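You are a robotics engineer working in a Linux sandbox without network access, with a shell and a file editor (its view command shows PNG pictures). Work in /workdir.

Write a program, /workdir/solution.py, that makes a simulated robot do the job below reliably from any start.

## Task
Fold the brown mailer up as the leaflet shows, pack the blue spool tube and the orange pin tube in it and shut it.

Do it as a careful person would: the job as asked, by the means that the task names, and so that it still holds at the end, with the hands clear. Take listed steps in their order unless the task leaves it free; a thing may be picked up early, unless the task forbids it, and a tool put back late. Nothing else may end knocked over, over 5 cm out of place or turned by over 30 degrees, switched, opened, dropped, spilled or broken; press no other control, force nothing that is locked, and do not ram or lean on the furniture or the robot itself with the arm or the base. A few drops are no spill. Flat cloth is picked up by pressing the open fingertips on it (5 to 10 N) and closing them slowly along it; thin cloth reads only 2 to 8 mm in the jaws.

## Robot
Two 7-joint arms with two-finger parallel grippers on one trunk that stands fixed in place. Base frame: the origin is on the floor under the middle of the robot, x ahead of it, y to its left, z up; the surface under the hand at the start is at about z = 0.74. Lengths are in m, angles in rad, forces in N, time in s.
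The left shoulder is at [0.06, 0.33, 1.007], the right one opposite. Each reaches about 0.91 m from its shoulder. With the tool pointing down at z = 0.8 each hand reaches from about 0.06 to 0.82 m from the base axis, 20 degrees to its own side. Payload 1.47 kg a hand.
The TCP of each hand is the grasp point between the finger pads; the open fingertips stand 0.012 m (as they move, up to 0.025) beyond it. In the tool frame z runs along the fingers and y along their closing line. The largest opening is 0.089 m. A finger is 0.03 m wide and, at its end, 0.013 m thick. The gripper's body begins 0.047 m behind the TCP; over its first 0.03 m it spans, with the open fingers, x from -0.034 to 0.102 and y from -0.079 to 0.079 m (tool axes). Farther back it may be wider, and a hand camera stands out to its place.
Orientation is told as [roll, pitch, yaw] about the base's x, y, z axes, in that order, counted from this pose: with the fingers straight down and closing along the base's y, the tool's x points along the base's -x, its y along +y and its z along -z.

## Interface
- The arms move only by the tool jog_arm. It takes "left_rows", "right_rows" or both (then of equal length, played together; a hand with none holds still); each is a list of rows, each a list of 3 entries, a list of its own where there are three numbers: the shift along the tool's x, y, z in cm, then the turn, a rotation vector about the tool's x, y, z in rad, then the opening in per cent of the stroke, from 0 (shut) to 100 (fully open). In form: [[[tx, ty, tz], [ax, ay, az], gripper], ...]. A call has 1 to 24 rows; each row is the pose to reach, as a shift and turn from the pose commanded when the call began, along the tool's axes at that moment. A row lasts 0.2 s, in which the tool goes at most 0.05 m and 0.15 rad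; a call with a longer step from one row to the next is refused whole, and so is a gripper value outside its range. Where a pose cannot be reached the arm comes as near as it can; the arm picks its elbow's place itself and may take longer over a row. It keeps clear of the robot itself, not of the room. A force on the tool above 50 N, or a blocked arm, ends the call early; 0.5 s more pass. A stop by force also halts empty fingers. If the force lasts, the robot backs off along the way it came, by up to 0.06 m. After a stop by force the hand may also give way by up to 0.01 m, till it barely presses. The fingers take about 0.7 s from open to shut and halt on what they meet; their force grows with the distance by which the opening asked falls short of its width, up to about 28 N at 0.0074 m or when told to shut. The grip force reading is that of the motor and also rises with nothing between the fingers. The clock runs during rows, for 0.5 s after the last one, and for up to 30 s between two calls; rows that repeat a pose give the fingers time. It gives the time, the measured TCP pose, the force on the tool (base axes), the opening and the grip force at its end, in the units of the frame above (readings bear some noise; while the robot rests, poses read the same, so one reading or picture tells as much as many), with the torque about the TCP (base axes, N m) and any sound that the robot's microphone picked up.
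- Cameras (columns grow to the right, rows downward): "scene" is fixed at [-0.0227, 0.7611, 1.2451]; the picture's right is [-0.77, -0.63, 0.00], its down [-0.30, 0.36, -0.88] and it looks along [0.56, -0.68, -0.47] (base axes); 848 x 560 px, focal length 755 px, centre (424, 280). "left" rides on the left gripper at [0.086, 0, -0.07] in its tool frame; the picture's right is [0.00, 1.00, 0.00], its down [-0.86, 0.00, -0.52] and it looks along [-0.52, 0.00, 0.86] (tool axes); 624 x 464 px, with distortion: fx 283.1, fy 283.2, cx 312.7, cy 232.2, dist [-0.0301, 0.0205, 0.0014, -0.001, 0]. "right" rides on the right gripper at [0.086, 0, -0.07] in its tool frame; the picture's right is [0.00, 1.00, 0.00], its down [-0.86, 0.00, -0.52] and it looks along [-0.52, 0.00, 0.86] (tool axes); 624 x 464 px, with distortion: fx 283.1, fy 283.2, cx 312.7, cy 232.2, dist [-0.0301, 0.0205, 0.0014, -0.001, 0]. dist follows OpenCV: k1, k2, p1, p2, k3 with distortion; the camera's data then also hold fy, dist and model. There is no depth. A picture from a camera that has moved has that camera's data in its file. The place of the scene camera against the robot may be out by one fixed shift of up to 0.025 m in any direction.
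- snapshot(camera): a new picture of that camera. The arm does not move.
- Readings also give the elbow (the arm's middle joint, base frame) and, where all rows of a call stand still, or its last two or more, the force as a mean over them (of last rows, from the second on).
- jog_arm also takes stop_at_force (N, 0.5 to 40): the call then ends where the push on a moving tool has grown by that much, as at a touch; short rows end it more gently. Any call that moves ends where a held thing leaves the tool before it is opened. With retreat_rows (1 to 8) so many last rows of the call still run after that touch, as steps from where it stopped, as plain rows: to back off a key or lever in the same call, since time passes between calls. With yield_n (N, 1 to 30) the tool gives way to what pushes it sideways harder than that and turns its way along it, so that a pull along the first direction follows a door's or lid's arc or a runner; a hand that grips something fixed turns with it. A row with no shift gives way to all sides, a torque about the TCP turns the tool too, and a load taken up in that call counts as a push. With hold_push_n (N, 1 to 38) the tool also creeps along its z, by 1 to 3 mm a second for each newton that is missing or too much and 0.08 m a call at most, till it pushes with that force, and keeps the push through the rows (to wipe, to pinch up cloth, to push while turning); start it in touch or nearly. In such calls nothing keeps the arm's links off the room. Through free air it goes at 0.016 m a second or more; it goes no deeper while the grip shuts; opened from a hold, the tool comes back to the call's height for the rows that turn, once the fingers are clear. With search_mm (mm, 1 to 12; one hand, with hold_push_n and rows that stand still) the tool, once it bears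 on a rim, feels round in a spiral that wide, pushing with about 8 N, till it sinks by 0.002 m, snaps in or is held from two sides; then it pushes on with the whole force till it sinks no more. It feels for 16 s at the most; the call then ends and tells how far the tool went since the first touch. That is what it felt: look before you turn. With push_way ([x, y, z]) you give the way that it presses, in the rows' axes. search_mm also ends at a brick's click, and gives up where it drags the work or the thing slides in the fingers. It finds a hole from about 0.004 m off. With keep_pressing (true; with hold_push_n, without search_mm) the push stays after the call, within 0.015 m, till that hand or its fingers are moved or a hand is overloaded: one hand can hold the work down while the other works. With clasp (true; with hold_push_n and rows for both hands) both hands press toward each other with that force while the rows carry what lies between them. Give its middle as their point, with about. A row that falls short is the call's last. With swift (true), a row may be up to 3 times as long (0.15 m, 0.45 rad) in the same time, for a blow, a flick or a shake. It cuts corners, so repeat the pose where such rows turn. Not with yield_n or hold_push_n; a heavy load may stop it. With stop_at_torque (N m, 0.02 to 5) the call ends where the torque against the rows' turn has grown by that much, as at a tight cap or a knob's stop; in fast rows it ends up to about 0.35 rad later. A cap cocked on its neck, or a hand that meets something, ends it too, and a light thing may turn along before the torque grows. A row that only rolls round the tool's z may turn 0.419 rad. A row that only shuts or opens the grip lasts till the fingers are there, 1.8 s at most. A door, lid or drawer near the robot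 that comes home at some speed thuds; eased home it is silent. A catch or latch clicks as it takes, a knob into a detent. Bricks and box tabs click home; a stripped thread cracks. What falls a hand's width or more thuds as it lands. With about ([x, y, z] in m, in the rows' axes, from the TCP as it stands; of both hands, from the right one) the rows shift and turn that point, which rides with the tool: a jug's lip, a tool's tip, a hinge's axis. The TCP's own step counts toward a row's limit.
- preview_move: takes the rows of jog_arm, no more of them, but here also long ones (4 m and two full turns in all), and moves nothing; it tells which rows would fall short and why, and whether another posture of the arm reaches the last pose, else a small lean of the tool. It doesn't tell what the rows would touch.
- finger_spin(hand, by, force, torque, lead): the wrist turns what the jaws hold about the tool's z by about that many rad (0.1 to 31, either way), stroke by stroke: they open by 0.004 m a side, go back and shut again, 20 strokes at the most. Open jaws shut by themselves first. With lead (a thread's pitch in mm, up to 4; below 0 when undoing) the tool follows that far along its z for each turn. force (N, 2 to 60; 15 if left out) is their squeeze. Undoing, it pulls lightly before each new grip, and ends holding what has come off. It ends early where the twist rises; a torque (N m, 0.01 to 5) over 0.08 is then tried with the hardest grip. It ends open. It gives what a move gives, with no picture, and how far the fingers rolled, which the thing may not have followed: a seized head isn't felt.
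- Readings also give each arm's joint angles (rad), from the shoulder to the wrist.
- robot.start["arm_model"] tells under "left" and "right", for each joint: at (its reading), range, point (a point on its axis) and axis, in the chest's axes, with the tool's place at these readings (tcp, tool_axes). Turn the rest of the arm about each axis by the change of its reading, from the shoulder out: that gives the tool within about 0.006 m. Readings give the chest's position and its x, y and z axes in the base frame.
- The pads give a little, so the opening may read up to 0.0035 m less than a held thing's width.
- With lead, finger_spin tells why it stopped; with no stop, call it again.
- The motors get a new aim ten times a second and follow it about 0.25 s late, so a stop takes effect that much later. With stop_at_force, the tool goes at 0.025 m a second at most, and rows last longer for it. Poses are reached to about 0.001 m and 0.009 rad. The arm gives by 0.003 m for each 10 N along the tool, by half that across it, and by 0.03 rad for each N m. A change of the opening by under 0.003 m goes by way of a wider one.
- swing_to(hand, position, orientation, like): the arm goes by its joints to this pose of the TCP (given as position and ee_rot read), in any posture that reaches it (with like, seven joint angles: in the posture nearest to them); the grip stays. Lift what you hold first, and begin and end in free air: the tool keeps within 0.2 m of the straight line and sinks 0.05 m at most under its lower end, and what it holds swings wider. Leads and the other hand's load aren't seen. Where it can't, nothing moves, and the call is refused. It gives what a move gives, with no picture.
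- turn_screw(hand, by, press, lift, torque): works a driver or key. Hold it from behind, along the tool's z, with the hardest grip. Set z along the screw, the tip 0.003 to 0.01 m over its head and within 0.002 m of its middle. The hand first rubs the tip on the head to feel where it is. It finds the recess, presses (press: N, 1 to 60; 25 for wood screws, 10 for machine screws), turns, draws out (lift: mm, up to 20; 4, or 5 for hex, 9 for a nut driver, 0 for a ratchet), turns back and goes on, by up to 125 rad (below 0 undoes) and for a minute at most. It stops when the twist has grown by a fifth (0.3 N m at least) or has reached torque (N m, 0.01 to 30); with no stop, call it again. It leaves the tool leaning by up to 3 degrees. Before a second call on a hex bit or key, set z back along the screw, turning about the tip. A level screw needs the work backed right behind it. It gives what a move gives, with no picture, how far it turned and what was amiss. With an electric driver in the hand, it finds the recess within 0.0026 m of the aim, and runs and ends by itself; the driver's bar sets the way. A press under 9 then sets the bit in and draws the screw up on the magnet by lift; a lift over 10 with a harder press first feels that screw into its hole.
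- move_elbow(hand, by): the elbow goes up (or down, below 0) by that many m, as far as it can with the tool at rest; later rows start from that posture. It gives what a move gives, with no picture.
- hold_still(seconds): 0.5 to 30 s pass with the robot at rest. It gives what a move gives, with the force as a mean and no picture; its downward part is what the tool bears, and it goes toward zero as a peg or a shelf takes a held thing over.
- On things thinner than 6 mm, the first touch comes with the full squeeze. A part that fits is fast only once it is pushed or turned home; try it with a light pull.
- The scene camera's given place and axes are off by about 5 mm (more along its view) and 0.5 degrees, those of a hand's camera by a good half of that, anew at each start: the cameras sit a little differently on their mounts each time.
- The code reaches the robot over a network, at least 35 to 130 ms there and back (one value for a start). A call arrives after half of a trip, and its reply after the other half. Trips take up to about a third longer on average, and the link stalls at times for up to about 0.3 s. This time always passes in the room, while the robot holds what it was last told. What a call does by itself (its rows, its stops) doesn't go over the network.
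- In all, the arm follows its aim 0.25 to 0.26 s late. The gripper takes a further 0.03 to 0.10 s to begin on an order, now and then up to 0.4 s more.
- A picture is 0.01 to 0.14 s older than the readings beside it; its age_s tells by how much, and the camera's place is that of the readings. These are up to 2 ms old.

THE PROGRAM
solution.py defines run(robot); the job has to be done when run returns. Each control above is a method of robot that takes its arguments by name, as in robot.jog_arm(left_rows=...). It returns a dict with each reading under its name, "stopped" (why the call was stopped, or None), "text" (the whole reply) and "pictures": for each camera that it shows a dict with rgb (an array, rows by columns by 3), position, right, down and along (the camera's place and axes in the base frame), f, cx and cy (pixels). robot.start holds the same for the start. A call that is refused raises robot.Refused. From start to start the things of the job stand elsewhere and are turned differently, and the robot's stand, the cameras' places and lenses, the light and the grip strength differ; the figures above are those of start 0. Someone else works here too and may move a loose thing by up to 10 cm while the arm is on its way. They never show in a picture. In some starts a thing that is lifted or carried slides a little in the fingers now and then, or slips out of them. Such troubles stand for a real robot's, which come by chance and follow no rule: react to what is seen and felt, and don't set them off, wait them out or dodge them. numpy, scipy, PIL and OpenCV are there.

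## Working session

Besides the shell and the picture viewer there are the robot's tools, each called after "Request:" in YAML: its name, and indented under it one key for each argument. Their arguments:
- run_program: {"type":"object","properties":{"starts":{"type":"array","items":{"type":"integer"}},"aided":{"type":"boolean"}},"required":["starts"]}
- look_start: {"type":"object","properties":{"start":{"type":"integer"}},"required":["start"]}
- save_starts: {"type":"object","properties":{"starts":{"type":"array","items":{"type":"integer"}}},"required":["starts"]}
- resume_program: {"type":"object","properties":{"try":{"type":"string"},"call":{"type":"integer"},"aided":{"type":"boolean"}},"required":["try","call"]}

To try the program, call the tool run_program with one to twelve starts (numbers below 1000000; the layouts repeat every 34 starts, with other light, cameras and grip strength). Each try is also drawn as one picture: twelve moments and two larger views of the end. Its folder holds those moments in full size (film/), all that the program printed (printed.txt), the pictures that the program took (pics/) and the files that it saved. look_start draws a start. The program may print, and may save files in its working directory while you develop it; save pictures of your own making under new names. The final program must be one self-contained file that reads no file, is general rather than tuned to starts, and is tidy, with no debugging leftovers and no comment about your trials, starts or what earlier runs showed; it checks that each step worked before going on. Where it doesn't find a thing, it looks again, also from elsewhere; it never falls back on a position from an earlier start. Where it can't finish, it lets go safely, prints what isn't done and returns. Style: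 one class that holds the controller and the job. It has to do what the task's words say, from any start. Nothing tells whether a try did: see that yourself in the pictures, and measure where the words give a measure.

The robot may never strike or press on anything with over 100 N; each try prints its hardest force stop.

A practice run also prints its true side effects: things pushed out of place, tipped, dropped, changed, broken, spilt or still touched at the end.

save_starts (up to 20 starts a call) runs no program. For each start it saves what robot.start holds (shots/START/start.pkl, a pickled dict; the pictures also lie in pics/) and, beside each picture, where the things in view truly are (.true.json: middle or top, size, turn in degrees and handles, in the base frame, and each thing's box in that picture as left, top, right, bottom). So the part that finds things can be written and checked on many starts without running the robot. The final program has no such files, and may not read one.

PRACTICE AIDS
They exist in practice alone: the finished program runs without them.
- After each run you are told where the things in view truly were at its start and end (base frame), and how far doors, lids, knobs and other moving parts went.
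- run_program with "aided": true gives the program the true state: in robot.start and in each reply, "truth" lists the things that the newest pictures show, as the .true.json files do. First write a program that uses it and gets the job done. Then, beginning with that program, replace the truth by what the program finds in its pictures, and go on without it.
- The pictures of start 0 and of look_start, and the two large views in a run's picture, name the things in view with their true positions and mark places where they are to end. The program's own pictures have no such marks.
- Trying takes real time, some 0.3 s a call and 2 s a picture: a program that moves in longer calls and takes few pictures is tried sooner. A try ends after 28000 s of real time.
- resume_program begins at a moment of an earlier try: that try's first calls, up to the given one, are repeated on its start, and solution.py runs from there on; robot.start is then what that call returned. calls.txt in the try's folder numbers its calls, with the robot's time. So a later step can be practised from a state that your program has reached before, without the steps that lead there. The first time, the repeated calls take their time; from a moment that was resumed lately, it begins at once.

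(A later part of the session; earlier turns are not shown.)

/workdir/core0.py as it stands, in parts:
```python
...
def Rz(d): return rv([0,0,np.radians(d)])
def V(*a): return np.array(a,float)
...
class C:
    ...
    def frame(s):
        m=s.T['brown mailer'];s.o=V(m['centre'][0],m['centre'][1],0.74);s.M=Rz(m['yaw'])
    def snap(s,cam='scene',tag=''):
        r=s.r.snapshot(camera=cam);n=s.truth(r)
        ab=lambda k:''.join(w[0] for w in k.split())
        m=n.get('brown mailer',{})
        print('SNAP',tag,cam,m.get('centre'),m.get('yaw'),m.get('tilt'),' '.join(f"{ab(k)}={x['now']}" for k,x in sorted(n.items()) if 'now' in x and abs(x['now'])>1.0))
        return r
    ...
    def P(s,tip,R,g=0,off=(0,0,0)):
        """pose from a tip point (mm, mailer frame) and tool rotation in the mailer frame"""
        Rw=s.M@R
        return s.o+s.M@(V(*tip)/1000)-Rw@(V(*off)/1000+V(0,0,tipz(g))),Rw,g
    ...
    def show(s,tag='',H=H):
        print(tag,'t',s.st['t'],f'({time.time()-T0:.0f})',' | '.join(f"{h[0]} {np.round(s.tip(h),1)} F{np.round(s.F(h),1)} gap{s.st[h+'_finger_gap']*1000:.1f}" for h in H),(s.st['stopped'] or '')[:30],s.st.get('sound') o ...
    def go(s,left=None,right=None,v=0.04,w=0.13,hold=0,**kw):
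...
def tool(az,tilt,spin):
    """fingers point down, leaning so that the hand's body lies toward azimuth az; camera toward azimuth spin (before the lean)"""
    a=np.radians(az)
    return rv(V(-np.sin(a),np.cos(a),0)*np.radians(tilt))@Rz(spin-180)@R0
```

```bash
cd /workdir && ls && cat core0.py && cat e5.py
```

```text
core0.py
e1.py
e2.py
e3.py
e4.py
e5.py
kin.py
mont.py
pics
rect.py
runs
shots
solution.py
start0
view
import numpy as np,time
T0=time.time()
from scipy.spatial.transform import Rotation as Rot
R0=np.diag([-1.,1.,-1.])
def rv(v): return Rot.from_rotvec(np.asarray(v,float)).as_matrix()
def Rx(d): return rv([np.radians(d),0,0])
def Ry(d): return rv([0,np.radians(d),0])
def Rz(d): return rv([0,0,np.radians(d)])
def V(*a): return np.array(a,float)
def tipz(g):
    c=(g/100*0.0888/2-0.00894)/0.055
    return 0.012+0.055*(np.sqrt(1-c*c)-0.7643)
H=('left','right')
np.set_printoptions(suppress=True,linewidth=200)
_f=open('log.txt','w')
def print(*a):
    _f.write(' '.join(str(x) for x in a)+'\n');_f.flush()
class C:
    def __init__(s,robot):
        s.r=robot;s.st=robot.start;s.cmd={};s.g={}
        for h in H:
            s.cmd[h]=s.meas(h);s.g[h]=100*min(1,s.st[h+'_finger_gap']/0.0888)
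            if s.g[h]<2:s.g[h]=0
        s.T={};s.truth(s.st)
        s.o=V(0,0,0);s.M=np.eye(3)
    def truth(s,st):
        new={}
        t=st.get('truth') or []
        if isinstance(t,dict):t=t.get('things',[])
        for x in t:new[x['name'].replace('brown mailer ','')]=x
        s.T.update(new);return new
    def frame(s):
        m=s.T['brown mailer'];s.o=V(m['centre'][0],m['centre'][1],0.74);s.M=Rz(m['yaw'])
    def snap(s,cam='scene',tag=''):
        r=s.r.snapshot(camera=cam);n=s.truth(r)
        ab=lambda k:''.join(w[0] for w in k.split())
        m=n.get('brown mailer',{})
        print('SNAP',tag,cam,m.get('centre'),m.get('yaw'),m.get('tilt'),' '.join(f"{ab(k)}={x['now']}" for k,x in sorted(n.items()) if 'now' in x and abs(x['now'])>1.0))
        return r
    def meas(s,h):
        return V(*s.st[h+'_position']),Rot.from_euler('xyz',s.st[h+'_ee_rot']).as_matrix()@R0
    def P(s,tip,R,g=0,off=(0,0,0)):
        """pose from a tip point (mm, mailer frame) and tool rotation in the mailer frame"""
        Rw=s.M@R
        return s.o+s.M@(V(*tip)/1000)-Rw@(V(*off)/1000+V(0,0,tipz(g))),Rw,g
    def tip(s,h):
        p,R=s.meas(h);g=100*s.st[h+'_finger_gap']/0.0888
        return s.M.T@(p+R[:,2]*tipz(g)-s.o)*1000
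    def F(s,h): return s.M.T@V(*s.st[h+'_wrist_force'])
    def show(s,tag='',H=H):
        print(tag,'t',s.st['t'],f'({time.time()-T0:.0f})',' | '.join(f"{h[0]} {np.round(s.tip(h),1)} F{np.round(s.F(h),1)} gap{s.st[h+'_finger_gap']*1000:.1f}" for h in H),(s.st['stopped'] or '')[:30],s.st.get('sound') or '')
    def go(s,left=None,right=None,v=0.04,w=0.13,hold=0,**kw):
        ways={h:(x if isinstance(x,list) else [x]) for h,x in (('left',left),('right',right)) if x is not None}
        n=max(len(x) for x in ways.values())
        rows={h:[] for h in ways};last={h:(*s.cmd[h],s.g[h]) for h in ways}
        for i in range(n):
            nxt={h:x[min(i,len(x)-1)] for h,x in ways.items()}
            dw={h:Rot.from_matrix(last[h][1].T@nxt[h][1]).as_rotvec() for h in ways}
            k=int(max(max(np.linalg.norm(nxt[h][0]-last[h][0])/v,np.linalg.norm(dw[h])/w) for h in ways))+1
            for h in ways:
                for j in range(1,k+1):
                    u=j/k;rows[h].append((last[h][0]*(1-u)+nxt[h][0]*u,last[h][1]@rv(dw[h]*u),last[h][2]*(1-u)+nxt[h][2]*u))
            last=nxt
        for h in ways: rows[h]+=[rows[h][-1]]*hold
        N=len(rows[h])
        for a in range(0,N,24):
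            arg={}
            for h in ways:
                p,R=s.cmd[h]
                arg[h+'_rows']=[[(R.T@(q-p)*100).tolist(),Rot.from_matrix(R.T@Q).as_rotvec().tolist(),float(g)] for q,Q,g in rows[h][a:a+24]]
            s.st=s.r.jog_arm(**arg,**kw)
            for h in ways:
                q,Q,g=rows[h][a:a+24][-1];s.cmd[h]=(q,Q);s.g[h]=g
            extra=[l for l in s.st['text'].split('\n') if not l.startswith(('t:','left_','right_','chest','left joints','right joints','hardest','stops so'))]
            if extra: print('   >>',[e[:170] for e in extra])
            if 'hold_push_n' in kw:
                for h in ways:s.cmd[h]=s.meas(h)
            if s.st['stopped']:
                for h in ways:s.cmd[h]=s.meas(h)
                return s.st['stopped']
        return None
def tool(az,tilt,spin):
    """fingers point down, leaning so that the hand's body lies toward azimuth az; camera toward azimuth spin (before the lean)"""
    a=np.radians(az)
    return rv(V(-np.sin(a),np.cos(a),0)*np.radians(tilt))@Rz(spin-180)@R0
def run(robot):
    s=C(robot);s.frame();r=('right',)
    RL=tool(180,0,-60);RR=tool(-90,0,-90);off=(-14.2,0,0);X=45
    for it in range(2):
        s.go(s.P((-120,0,12),RL),s.P((120,0,12),RR),hold=1)
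        s.go(s.P((-120,0,-3),RL),s.P((120,0,-3),RR),v=0.006,hold=1);s.show('hold')
        s.o=s.o+1.2*(V(0.34+0.070,0.0,0.74)-s.o);s.M=Rz(-90)
        s.go(s.P((-120,0,-3),RL),s.P((120,0,-3),RR),v=0.008,w=0.04,hold=1);s.show('drag');s.go(s.P((-120,0,25),RL),s.P((120,0,25),RR));s.snap('left');s.frame()
        if s.o[0]<0.42:break
    if s.o[0]>0.422:return
    RL=tool(180,25,0);RR=tool(-90,20,-90)
    s.go([s.P((-35,25,15),RL)]*2+[s.P((-35,25,-8),RL)],[s.P((X,-130,15),RR,0,off)]*2+[s.P((X,-120,-22),RR,0,off)],hold=2);s.show('hold2')
    def arc(a,L,x=X,n=1.5):
        t=np.radians(a);return s.P((x,-51.5-L*np.cos(t)-n*np.sin(t),1.5+L*np.sin(t)-n*np.cos(t)),RR,0,off)
    L=50;a0=-20
    for A in (20,40,65,90,120,150,170):
        if s.go(right=[arc(a,L) for a in list(np.arange(a0,A,10))+[A]],hold=4):return
        s.show(A);s.snap('right',A)
        if s.T['front wall']['now']<5:return
        a0=max(-5,A-70)
        if s.go(right=[arc(a,L) for a in np.arange(A,a0-1,-15)]+[arc(a0,L)],hold=1):return
        s.snap('right','rel')
    s.go(right=[arc(70,L),s.P((X,-125,60),RR,0,off)],hold=2);s.snap('right','rel')
    s.r.hold_still(seconds=4);s.snap('right','later');s.snap()
```

View /workdir/start0/pics/000_scene.png

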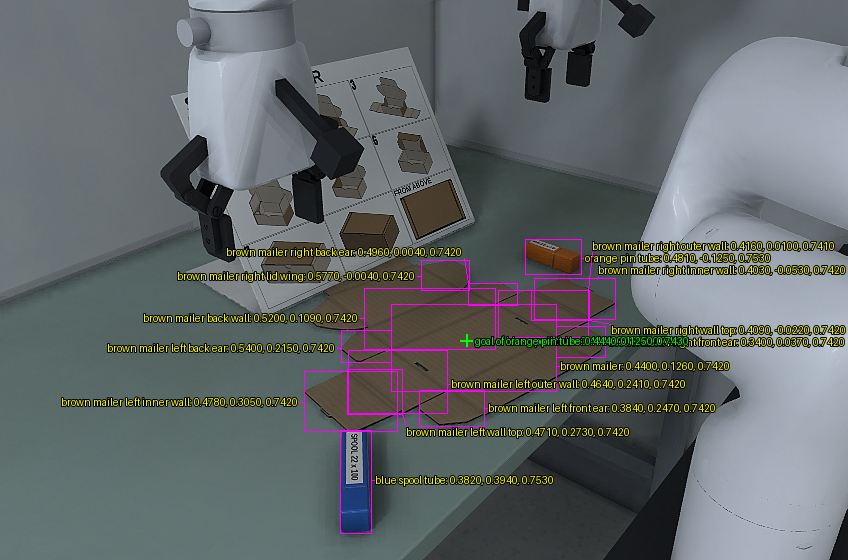

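```bash
cd /workdir && cat > e6.py <<'EOF'
def run(robot):
    s=C(robot);s.frame();r=('right',)
    RL=tool(180,0,-60);RR=tool(-90,0,-90);off=(-14.2,0,0);X=45
    for it in range(2):
        s.go(s.P((-120,0,12),RL),s.P((120,0,12),RR),hold=1)
        s.go(s.P((-120,0,-3),RL),s.P((120,0,-3),RR),v=0.006,hold=1);s.show('hold')
        s.o=s.o+1.2*(V(0.34+0.070,0.0,0.74)-s.o);s.M=Rz(-90)
        s.go(s.P((-120,0,-3),RL),s.P((120,0,-3),RR),v=0.008,w=0.04,hold=1);s.show('drag');s.go(s.P((-120,0,25),RL),s.P((120,0,25),RR));s.snap('left');s.frame()
        if s.o[0]<0.42:break
    if s.o[0]>0.422:return
    RL=tool(180,25,0);RR=tool(-90,20,-90)
    s.go([s.P((-55,-20,30),RL)],[s.P((X,-135,30),RR,0,off)],hold=1);s.show('pre')
    if s.go([s.P((-55,-20,0),RL)],[s.P((X,-135,-22),RR,0,off)],hold=1,v=0.008):return
    s.show('hold2')
    def arc(a,L,x=X,n=1.5):
        t=np.radians(a);return s.P((x,-51.5-L*np.cos(t)-n*np.sin(t),1.5+L*np.sin(t)-n*np.cos(t)),RR,0,off)
    L=50;a0=-20
    for A in (20,40,65,90,120,150):
        if s.go(right=[arc(a,L) for a in list(np.arange(a0,A,10))+[A]],hold=4):break
        s.show(A);s.snap('right',A)
        if s.T['front wall']['now']<5:return
        a0=max(-5,A-70)
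        if s.go(right=[arc(a,L) for a in np.arange(A,a0-1,-15)]+[arc(a0,L)],hold=1):return
        s.show('rel');s.snap('right','rel')
    s.go(right=[arc(70,L),s.P((X,-125,60),RR,0,off)],hold=2);s.snap('right','rel')
    s.r.hold_still(seconds=4);s.snap('right','later');s.snap()
EOF
cat core0.py e6.py > solution.py
```

```text
(no output)
```

Request:
run_program:
  starts: [19]
  aided: true

```text
start 19: the program ran to its end; ended at 19 s after 10 calls; force stops 0; side effects: sample box is still touched; picture: runs/016_start19/film.png
truly, at the start (base frame, m): brown mailer middle [0.553, 0.042, 0.741], turned -106.0 degrees; blue spool tube middle [0.466, 0.258, 0.753], turned 15.0 degrees; brown mailer inside top [0.557, 0.04, 0.743], turned -106.0 degrees; orange pin tube middle [0.441, -0.249, 0.753], turned -149.0 degrees; brown mailer left front ear middle [0.505, 0.166, 0.741], turned to -0.0 degrees (shut 90.0, open 0.0); brown mailer left inner wall middle [0.602, 0.218, 0.741], turned to -0.0 degrees (shut 90.0, open 0.0); brown mailer left wall top middle [0.593, 0.187, 0.741], turned to -0.0 degrees (shut 90.0, open 0.0); brown mailer left outer wall middle [0.584, 0.155, 0.741], turned to -0.0 degrees (shut 90.0, open 0.0); brown mailer front wall middle [0.475, 0.063, 0.741], turned to 0.0 degrees (shut 90.0, open 0.0); brown mailer left back ear middle [0.658, 0.124, 0.741], turned to 0.0 degrees (shut 90.0, open 0.0); brown mailer right front ear middle [0.447, -0.041, 0.741], turned to -0.0 degrees (shut 90.0, open 0.0); brown mailer right inner wall middle [0.503, -0.135, 0.741], turned to -0.0 degrees (shut 90.0, open 0.0); brown mailer right wall top middle [0.512, -0.104, 0.741], turned to -0.0 degrees (shut 90.0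, open 0.0); brown mailer right outer wall middle [0.521, -0.072, 0.741], turned to -0.0 degrees (shut 90.0, open 0.0); brown mailer back wall middle [0.631, 0.02, 0.741], turned to -0.0 degrees (shut 90.0, open 0.0); brown mailer left lid wing middle [0.734, 0.093, 0.741], turned to 0.0 degrees (shut 90.0, open 0.0)
truly, at the end (base frame, m): brown mailer middle [0.414, -0.001, 0.741], turned -90.0 degrees; blue spool tube middle [0.466, 0.258, 0.753], turned 15.0 degrees; brown mailer inside top [0.418, -0.001, 0.743], turned -90.0 degrees; orange pin tube middle [0.441, -0.249, 0.753], turned -149.0 degrees; brown mailer left outer wall middle [0.414, 0.117, 0.742], turned to 0.1 degrees (shut 90.0, open 0.0); brown mailer front wall middle [0.333, -0.002, 0.741], turned to 0.0 degrees (shut 90.0, open 0.0); brown mailer left front ear middle [0.334, 0.106, 0.742], turned to 0.1 degrees (shut 90.0, open 0.0); brown mailer right front ear middle [0.335, -0.109, 0.742], turned to 0.0 degrees (shut 90.0, open 0.0); brown mailer left wall top middle [0.414, 0.149, 0.742], turned to 0.4 degrees (shut 90.0, open 0.0); brown mailer left back ear middle [0.494, 0.106, 0.742], turned to 0.1 degrees (shut 90.0, open 0.0); brown mailer left inner wall middle [0.414, 0.181, 0.742], turned to -0.0 degrees (shut 90.0, open 0.0); brown mailer back wall middle [0.495, -0.001, 0.742], turned to 0.0 degrees (shut 90.0, open 0.0); brown mailer right outer wall middle [0.414, -0.119, 0.742], turned to 0.1 degrees (shut 90.0, open 0.0); brown mailer right wall top middle [0.414, -0.152, 0.742], turned to 0.6 degrees (shut 90.0, open 0.0); brown mailer left lid wing middle [0.575, 0.097, 0.742], turned to 0.0 degrees (shut 90.0, open 0.0); brown mailer lid middle [0.575, -0.001, 0.742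], turned to -0.0 degrees (shut 90.0, open 0.0)
truly, parts that move: brown mailer left front ear turns from 90 (shut) to 0 (open) degrees: -0 at the start, -0 to 0.1 on the way, 0.1 at the end; brown mailer left inner wall turns from 90 (shut) to 0 (open) degrees: -0 at the start, -0 to -0 on the way, -0 at the end; brown mailer left wall top turns from 90 (shut) to 0 (open) degrees: -0 at the start, -0 to 0.4 on the way, 0.4 at the end; brown mailer left outer wall turns from 90 (shut) to 0 (open) degrees: -0 at the start, -0 to 0.1 on the way, 0.1 at the end; brown mailer front wall turns from 90 (shut) to 0 (open) degrees: 0 at the start, 0 to 0.1 on the way, 0 at the end; brown mailer left back ear turns from 90 (shut) to 0 (open) degrees: 0 at the start, 0 to 0.1 on the way, 0.1 at the end; brown mailer right front ear turns from 90 (shut) to 0 (open) degrees: -0 at the start, -0 to -0 on the way, 0 at the end; brown mailer right inner wall turns from 90 (shut) to 0 (open) degrees: -0 at the start, -0 to -0 on the way, -0 at the end
```

```bash
cd /workdir && cat runs/016_start19/log.txt; cat runs/016_start19/calls.txt
```

```text
hold t 4.1 (8) l [-120.1    2.1    2.8] F[-1.8 -4.8 10.3] gap0.0 | r [118.9   0.4   3. ] F[ 2.9 -2.5 10.5] gap0.0  
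drag t 10.9 (36) l [-118.6    5.1    2.8] F[-2.2  3.2 13.1] gap0.0 | r [118.2   3.8   2.9] F[-0.9  3.7  9.3] gap0.0  
SNAP  left [0.407, -0.001, 0.742] -93.0 0 
pre t 14.4 (43) l [-55.4 -20.   29.6] F[-0.7 -0.7 -0.2] gap0.0 | r [  44.3 -148.2   24.9] F[-0.7 -0.  -0.4] gap0.0  
hold2 t 16.6 (47) l [-54.4 -18.9   8.5] F[-5.  -6.7 25.9] gap0.0 | r [  45.2 -149.6  -26.4] F[ 0.3  0.5 -0.3] gap0.0  
20 t 19.1 (54) l [-53.4 -16.3   8.7] F[-1.8 -2.5 22.1] gap0.0 | r [  44.8 -113.1   11.5] F[-1.3  0.   0.2] gap0.0  
SNAP 20 right [0.414, -0.001, 0.741] -90.0 0 
1 2.6 s jog_arm
2 4.1 s jog_arm
3 9.5 s jog_arm
4 10.9 s jog_arm
5 11.7 s jog_arm
6 11.8 s snapshot
7 14.4 s jog_arm
8 16.6 s jog_arm
9 19.1 s jog_arm
10 19.2 s snapshot
```

View /workdir/runs/016_start19/film.png

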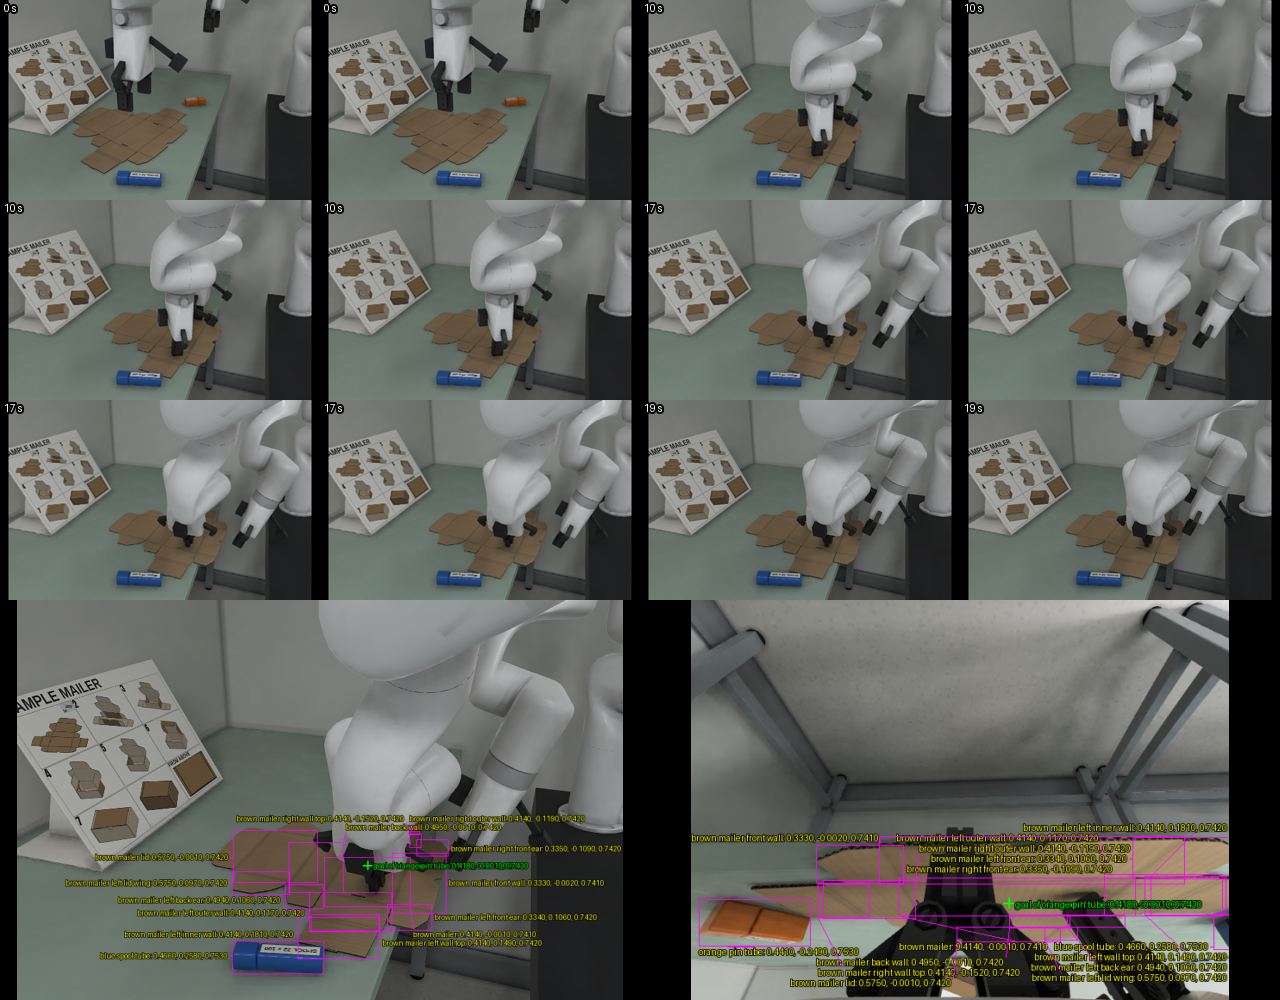

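```bash
cd /workdir && cat > e7.py <<'EOF'
def run(robot):
    s=C(robot);s.frame();r=('right',);off=(-14.2,0,0);X=45
    RL=tool(180,25,0);RR=tool(-90,20,-90)
    s.go([s.P((-55,-20,30),RL)],[s.P((X,-135,30),RR,0,off)],hold=1);s.show('pre');s.snap('left');s.frame()
    if s.go([s.P((-55,-20,2),RL)],[s.P((X,-135,-22),RR,0,off)],hold=1,v=0.006):return
    s.show('hold2');s.snap('left');s.frame()
    def arc(a,L,x=X,n=1.5):
        t=np.radians(a);return s.P((x,-51.5-L*np.cos(t)-n*np.sin(t),1.5+L*np.sin(t)-n*np.cos(t)),RR,0,off)
    L=48;a0=-20
    for A in (20,40,65,90,120,150):
        if s.go(right=[arc(a,L) for a in list(np.arange(a0,A,10))+[A]],hold=4):break
        s.show(A);s.snap('right',A)
        if s.T['front wall']['now']<5:return
        a0=max(-5,A-70)
        if s.go(right=[arc(a,L) for a in np.arange(A,a0-1,-15)]+[arc(a0,L)],hold=1):return
        s.show('rel');s.snap('right','rel')
    s.go(right=[arc(70,L),s.P((X,-125,60),RR,0,off)],hold=2);s.snap('right','rel')
    s.r.hold_still(seconds=4);s.snap('right','later');s.snap()
EOF
cat core0.py e7.py > solution.py
```

```text
(no output)
```

Request:
resume_program:
  try: "016_start19"
  call: 6
  aided: true

```text
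start 19: the program ran to its end; ended at 20 s after 6 calls; force stops 0; side effects: sample box is still touched; picture: runs/017_start19/film.png
truly, at the start (base frame, m): brown mailer middle [0.553, 0.042, 0.741], turned -106.0 degrees; blue spool tube middle [0.466, 0.258, 0.753], turned 15.0 degrees; brown mailer inside top [0.557, 0.04, 0.743], turned -106.0 degrees; orange pin tube middle [0.441, -0.249, 0.753], turned -149.0 degrees; brown mailer left front ear middle [0.505, 0.166, 0.741], turned to -0.0 degrees (shut 90.0, open 0.0); brown mailer left inner wall middle [0.602, 0.218, 0.741], turned to -0.0 degrees (shut 90.0, open 0.0); brown mailer left wall top middle [0.593, 0.187, 0.741], turned to -0.0 degrees (shut 90.0, open 0.0); brown mailer left outer wall middle [0.584, 0.155, 0.741], turned to -0.0 degrees (shut 90.0, open 0.0); brown mailer front wall middle [0.475, 0.063, 0.741], turned to 0.0 degrees (shut 90.0, open 0.0); brown mailer left back ear middle [0.658, 0.124, 0.741], turned to 0.0 degrees (shut 90.0, open 0.0); brown mailer right front ear middle [0.447, -0.041, 0.741], turned to -0.0 degrees (shut 90.0, open 0.0); brown mailer right inner wall middle [0.503, -0.135, 0.741], turned to -0.0 degrees (shut 90.0, open 0.0); brown mailer right wall top middle [0.512, -0.104, 0.741], turned to -0.0 degrees (shut 90.0, open 0.0); brown mailer right outer wall middle [0.521, -0.072, 0.741], turned to -0.0 degrees (shut 90.0, open 0.0); brown mailer back wall middle [0.631, 0.02, 0.741], turned to -0.0 degrees (shut 90.0, open 0.0); brown mailer left lid wing middle [0.734, 0.093, 0.741], turned to 0.0 degrees (shut 90.0, open 0.0)
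truly, at the end (base frame, m): brown mailer middle [0.417, -0.001, 0.741], turned -88.0 degrees; blue spool tube middle [0.466, 0.258, 0.753], turned 15.0 degrees; brown mailer inside top [0.421, -0.001, 0.743], turned -88.0 degrees; orange pin tube middle [0.441, -0.249, 0.753], turned -149.0 degrees; brown mailer left outer wall middle [0.413, 0.117, 0.742], turned to 0.9 degrees (shut 90.0, open 0.0); brown mailer front wall middle [0.336, -0.004, 0.741], turned to 0.0 degrees (shut 90.0, open 0.0); brown mailer left front ear middle [0.334, 0.103, 0.742], turned to 0.1 degrees (shut 90.0, open 0.0); brown mailer left wall top middle [0.412, 0.15, 0.742], turned to 0.4 degrees (shut 90.0, open 0.0); brown mailer right front ear middle [0.341, -0.111, 0.742], turned to 0.0 degrees (shut 90.0, open 0.0); brown mailer left back ear middle [0.493, 0.109, 0.742], turned to 1.0 degrees (shut 90.0, open 0.0); brown mailer left inner wall middle [0.411, 0.182, 0.743], turned to -0.0 degrees (shut 90.0, open 0.0); brown mailer back wall middle [0.498, 0.002, 0.742], turned to 0.0 degrees (shut 90.0, open 0.0); brown mailer right outer wall middle [0.421, -0.119, 0.742], turned to 0.1 degrees (shut 90.0, open 0.0); brown mailer right wall top middle [0.422, -0.152, 0.742], turned to 0.5 degrees (shut 90.0, open 0.0); brown mailer left lid wing middle [0.574, 0.103, 0.742], turned to 0.8 degrees (shut 90.0, open 0.0); brown mailer lid middle [0.577, 0.004, 0.742], turned to -0.0 degrees (shut 90.0, open 0.0)
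truly, parts that move: brown mailer left front ear turns from 90 (shut) to 0 (open) degrees: -0 at the start, -0 to 0.1 on the way, 0.1 at the end; brown mailer left inner wall turns from 90 (shut) to 0 (open) degrees: -0 at the start, -0 to -0 on the way, -0 at the end; brown mailer left wall top turns from 90 (shut) to 0 (open) degrees: -0 at the start, -0 to 0.4 on the way, 0.4 at the end; brown mailer left outer wall turns from 90 (shut) to 0 (open) degrees: -0 at the start, -0 to 1.2 on the way, 0.9 at the end; brown mailer front wall turns from 90 (shut) to 0 (open) degrees: 0 at the start, -0.3 to 14.3 on the way, 0 at the end; brown mailer left back ear turns from 90 (shut) to 0 (open) degrees: 0 at the start, 0 to 1 on the way, 1 at the end; brown mailer right front ear turns from 90 (shut) to 0 (open) degrees: -0 at the start, -0 to -0 on the way, 0 at the end; brown mailer right inner wall turns from 90 (shut) to 0 (open) degrees: -0 at the start, -0 to -0 on the way, -0 at the end
```

```bash
cd /workdir && cat runs/017_start19/log.txt; ls runs/017_start19/pics
```

```text
pre t 14.4 (46) l [-55.8 -19.4  30.2] F[-0.3  0.2  0.8] gap0.0 | r [  45.5 -147.5   24.2] F[-0.4 -0.3 -0.5] gap0.0  
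SNAP  left [0.406, -0.001, 0.742] -93.0 0 
hold2 t 17.2 (54) l [-55.5 -19.3   8.6] F[-3.5 -6.6 22. ] gap0.0 | r [  45.8 -147.5  -27.3] F[0.6 0.8 0. ] gap0.0  
SNAP  left [0.407, -0.001, 0.741] -93.0 0 
20 t 19.9 (63) l [-53.9 -15.7   9.1] F[-0.9  0.1 16.3] gap0.0 | r [  47.1 -110.6    9.7] F[ 1.2 -2.4 -2.5] gap0.0  
SNAP 20 right [0.417, -0.001, 0.741] -88.0 0 
008_left.json
008_left.png
010_left.json
010_left.png
013_left.json
013_left.png
016_right.json
016_right.png
```

View /workdir/runs/017_start19/film.png

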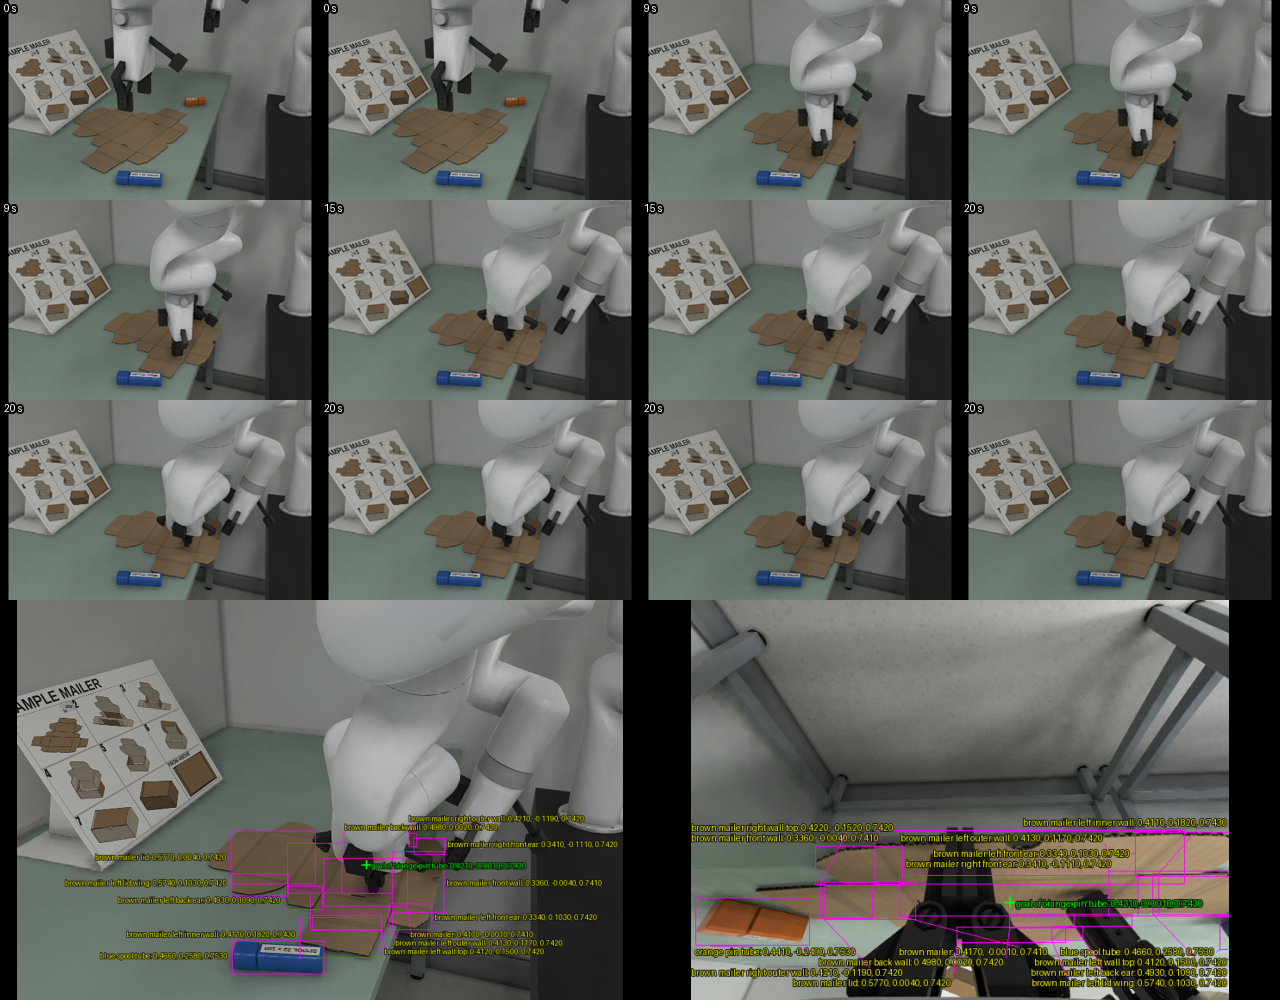

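```bash
cd /workdir && cat > e7.py <<'EOF'
def run(robot):
    s=C(robot);s.frame();r=('right',);off=(-14.2,0,0);X=25
    RL=tool(110,30,110);RR=tool(-90,38,-90)
    s.go([s.P((-120,0,60),tool(180,0,60)),s.P((15,25,30),RL)],[s.P((120,0,25),tool(-90,0,-90)),s.P((X,-135,30),RR,0,off)],hold=1);s.show('pre');s.snap('left');s.frame()
    if s.go([s.P((15,25,3),RL)],[s.P((X,-135,-22),RR,0,off)],hold=1,v=0.006):return
    s.show('hold2');s.snap('left');s.frame()
    def arc(a,L,x=X,n=1.5):
        t=np.radians(a);return s.P((x,-51.5-L*np.cos(t)-n*np.sin(t),1.5+L*np.sin(t)-n*np.cos(t)),RR,0,off)
    L=50;a0=-20
    for A in (20,40,65,90,120,150):
        if s.go(right=[arc(a,L) for a in list(np.arange(a0,A,10))+[A]],hold=4):break
        s.show(A);s.snap('right',A)
        if s.T['front wall']['now']<5:return
        a0=max(-5,A-70)
        if s.go(right=[arc(a,L) for a in np.arange(A,a0-1,-15)]+[arc(a0,L)],hold=1):return
        s.show('rel');s.snap('right','rel')
    s.go(right=[arc(70,L),s.P((X,-125,60),RR,0,off)],hold=2);s.snap('right','rel')
    s.r.hold_still(seconds=4);s.snap('right','later');s.snap()
EOF
cat core0.py e7.py > solution.py
```

```text
(no output)
```

Request:
resume_program:
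  try: "016_start19"
  call: 6
  aided: true

```text
start 19: the program ran to its end; ended at 23 s after 7 calls; force stops 0; side effects: none; picture: runs/018_start19/film.png
truly, at the start (base frame, m): brown mailer middle [0.553, 0.042, 0.741], turned -106.0 degrees; blue spool tube middle [0.466, 0.258, 0.753], turned 15.0 degrees; brown mailer inside top [0.557, 0.04, 0.743], turned -106.0 degrees; orange pin tube middle [0.441, -0.249, 0.753], turned -149.0 degrees; brown mailer left front ear middle [0.505, 0.166, 0.741], turned to -0.0 degrees (shut 90.0, open 0.0); brown mailer left inner wall middle [0.602, 0.218, 0.741], turned to -0.0 degrees (shut 90.0, open 0.0); brown mailer left wall top middle [0.593, 0.187, 0.741], turned to -0.0 degrees (shut 90.0, open 0.0); brown mailer left outer wall middle [0.584, 0.155, 0.741], turned to -0.0 degrees (shut 90.0, open 0.0); brown mailer front wall middle [0.475, 0.063, 0.741], turned to 0.0 degrees (shut 90.0, open 0.0); brown mailer left back ear middle [0.658, 0.124, 0.741], turned to 0.0 degrees (shut 90.0, open 0.0); brown mailer right front ear middle [0.447, -0.041, 0.741], turned to -0.0 degrees (shut 90.0, open 0.0); brown mailer right inner wall middle [0.503, -0.135, 0.741], turned to -0.0 degrees (shut 90.0, open 0.0); brown mailer right wall top middle [0.512, -0.104, 0.741], turned to -0.0 degrees (shut 90.0, open 0.0); brown mailer right outer wall middle [0.521, -0.072, 0.741], turned to -0.0 degrees (shut 90.0, open 0.0); brown mailer back wall middle [0.631, 0.02, 0.741], turned to -0.0 degrees (shut 90.0, open 0.0); brown mailer left lid wing middle [0.734, 0.093, 0.741], turned to 0.0 degrees (shut 90.0, open 0.0)
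truly, at the end (base frame, m): brown mailer middle [0.415, -0.001, 0.742], turned -92.0 degrees; blue spool tube middle [0.466, 0.258, 0.753], turned 15.0 degrees; brown mailer inside top [0.419, -0.001, 0.743], turned -92.0 degrees; orange pin tube middle [0.441, -0.249, 0.753], turned -149.0 degrees; brown mailer back wall middle [0.496, -0.004, 0.742], turned to -0.0 degrees (shut 90.0, open 0.0); brown mailer front wall middle [0.335, 0.003, 0.741], turned to -0.6 degrees (shut 90.0, open 0.0); brown mailer right front ear middle [0.331, -0.105, 0.741], turned to 0.0 degrees (shut 90.0, open 0.0); brown mailer right back ear middle [0.49, -0.111, 0.742], turned to 0.0 degrees (shut 90.0, open 0.0); brown mailer right outer wall middle [0.41, -0.119, 0.742], turned to -0.0 degrees (shut 90.0, open 0.0); brown mailer left back ear middle [0.499, 0.103, 0.742], turned to 0.1 degrees (shut 90.0, open 0.0); brown mailer left outer wall middle [0.42, 0.117, 0.742], turned to -0.1 degrees (shut 90.0, open 0.0); brown mailer lid middle [0.575, -0.007, 0.742], turned to 0.1 degrees (shut 90.0, open 0.0); brown mailer right wall top middle [0.409, -0.151, 0.742], turned to 0.5 degrees (shut 90.0, open 0.0); brown mailer left front ear middle [0.34, 0.11, 0.741], turned to 0.1 degrees (shut 90.0, open 0.0); brown mailer right lid wing middle [0.571, -0.106, 0.742], turned to 0.0 degrees (shut 90.0, open 0.0); brown mailer left wall top middle [0.422, 0.15, 0.742], turned to 0.4 degrees (shut 90.0, open 0.0)
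truly, parts that move: brown mailer left front ear turns from 90 (shut) to 0 (open) degrees: -0 at the start, -0 to 0.1 on the way, 0.1 at the end; brown mailer left inner wall turns from 90 (shut) to 0 (open) degrees: -0 at the start, -0 to -0 on the way, -0 at the end; brown mailer left wall top turns from 90 (shut) to 0 (open) degrees: -0 at the start, -0 to 0.4 on the way, 0.4 at the end; brown mailer left outer wall turns from 90 (shut) to 0 (open) degrees: -0 at the start, -0.1 to -0 on the way, -0.1 at the end; brown mailer front wall turns from 90 (shut) to 0 (open) degrees: 0 at the start, -0.6 to 0.1 on the way, -0.6 at the end; brown mailer left back ear turns from 90 (shut) to 0 (open) degrees: 0 at the start, 0 to 0.1 on the way, 0.1 at the end; brown mailer right front ear turns from 90 (shut) to 0 (open) degrees: -0 at the start, -0 to -0 on the way, 0 at the end; brown mailer right inner wall turns from 90 (shut) to 0 (open) degrees: -0 at the start, -0 to -0 on the way, -0 at the end
```

```bash
cd /workdir && cat $(ls -dt runs/* | head -1)/log.txt
```

```text
pre t 18.2 (13) l [13.1 25.4 31.7] F[ 0.4  0.4 -0.8] gap0.0 | r [  24.9 -145.2   20.4] F[ 0.6 -0.1  0.9] gap0.0  
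SNAP  left [0.406, -0.001, 0.742] -93.0 0 
   >> ["right hand out of reach, approached as far as the arm can: row 6 (row 6: the arm would meet the robot's body; short by 0.007 m and 0.0 rad)"]
hold2 t 20.1 (19) l [13.9 26.2 12.3] F[ 0.1 -0.6  0.3] gap0.0 | r [  25.6 -144.7   -7.7] F[-0.7  0.6  0.8] gap0.0  
SNAP  left [0.406, -0.001, 0.742] -93.0 0 
20 t 22.7 (25) l [14.2 26.1 12.6] F[-0.1 -0.1  0.3] gap0.0 | r [  24.9 -110.2   31.1] F[0.4 0.1 0.1] gap0.0  
SNAP 20 right [0.415, -0.001, 0.742] -92.0 0 
```

```bash
cd /workdir && sed -i 's/RR=tool(-90,38,-90)/RR=tool(-80,27,-80)/; s/X=25/X=35/; s/s.P((15,25,3),RL)/s.P((25,25,1),RL)/; s/s.P((15,25,30),RL)/s.P((25,25,30),RL)/; s/(X,-135,-22)/(X,-125,-14)/; s/(X,-135,30)/(X,-125,30)/; s/L=50;a0=-20/L=52;a0=-12/' e7.py && cat core0.py e7.py > solution.py
```

```text
(no output)
```

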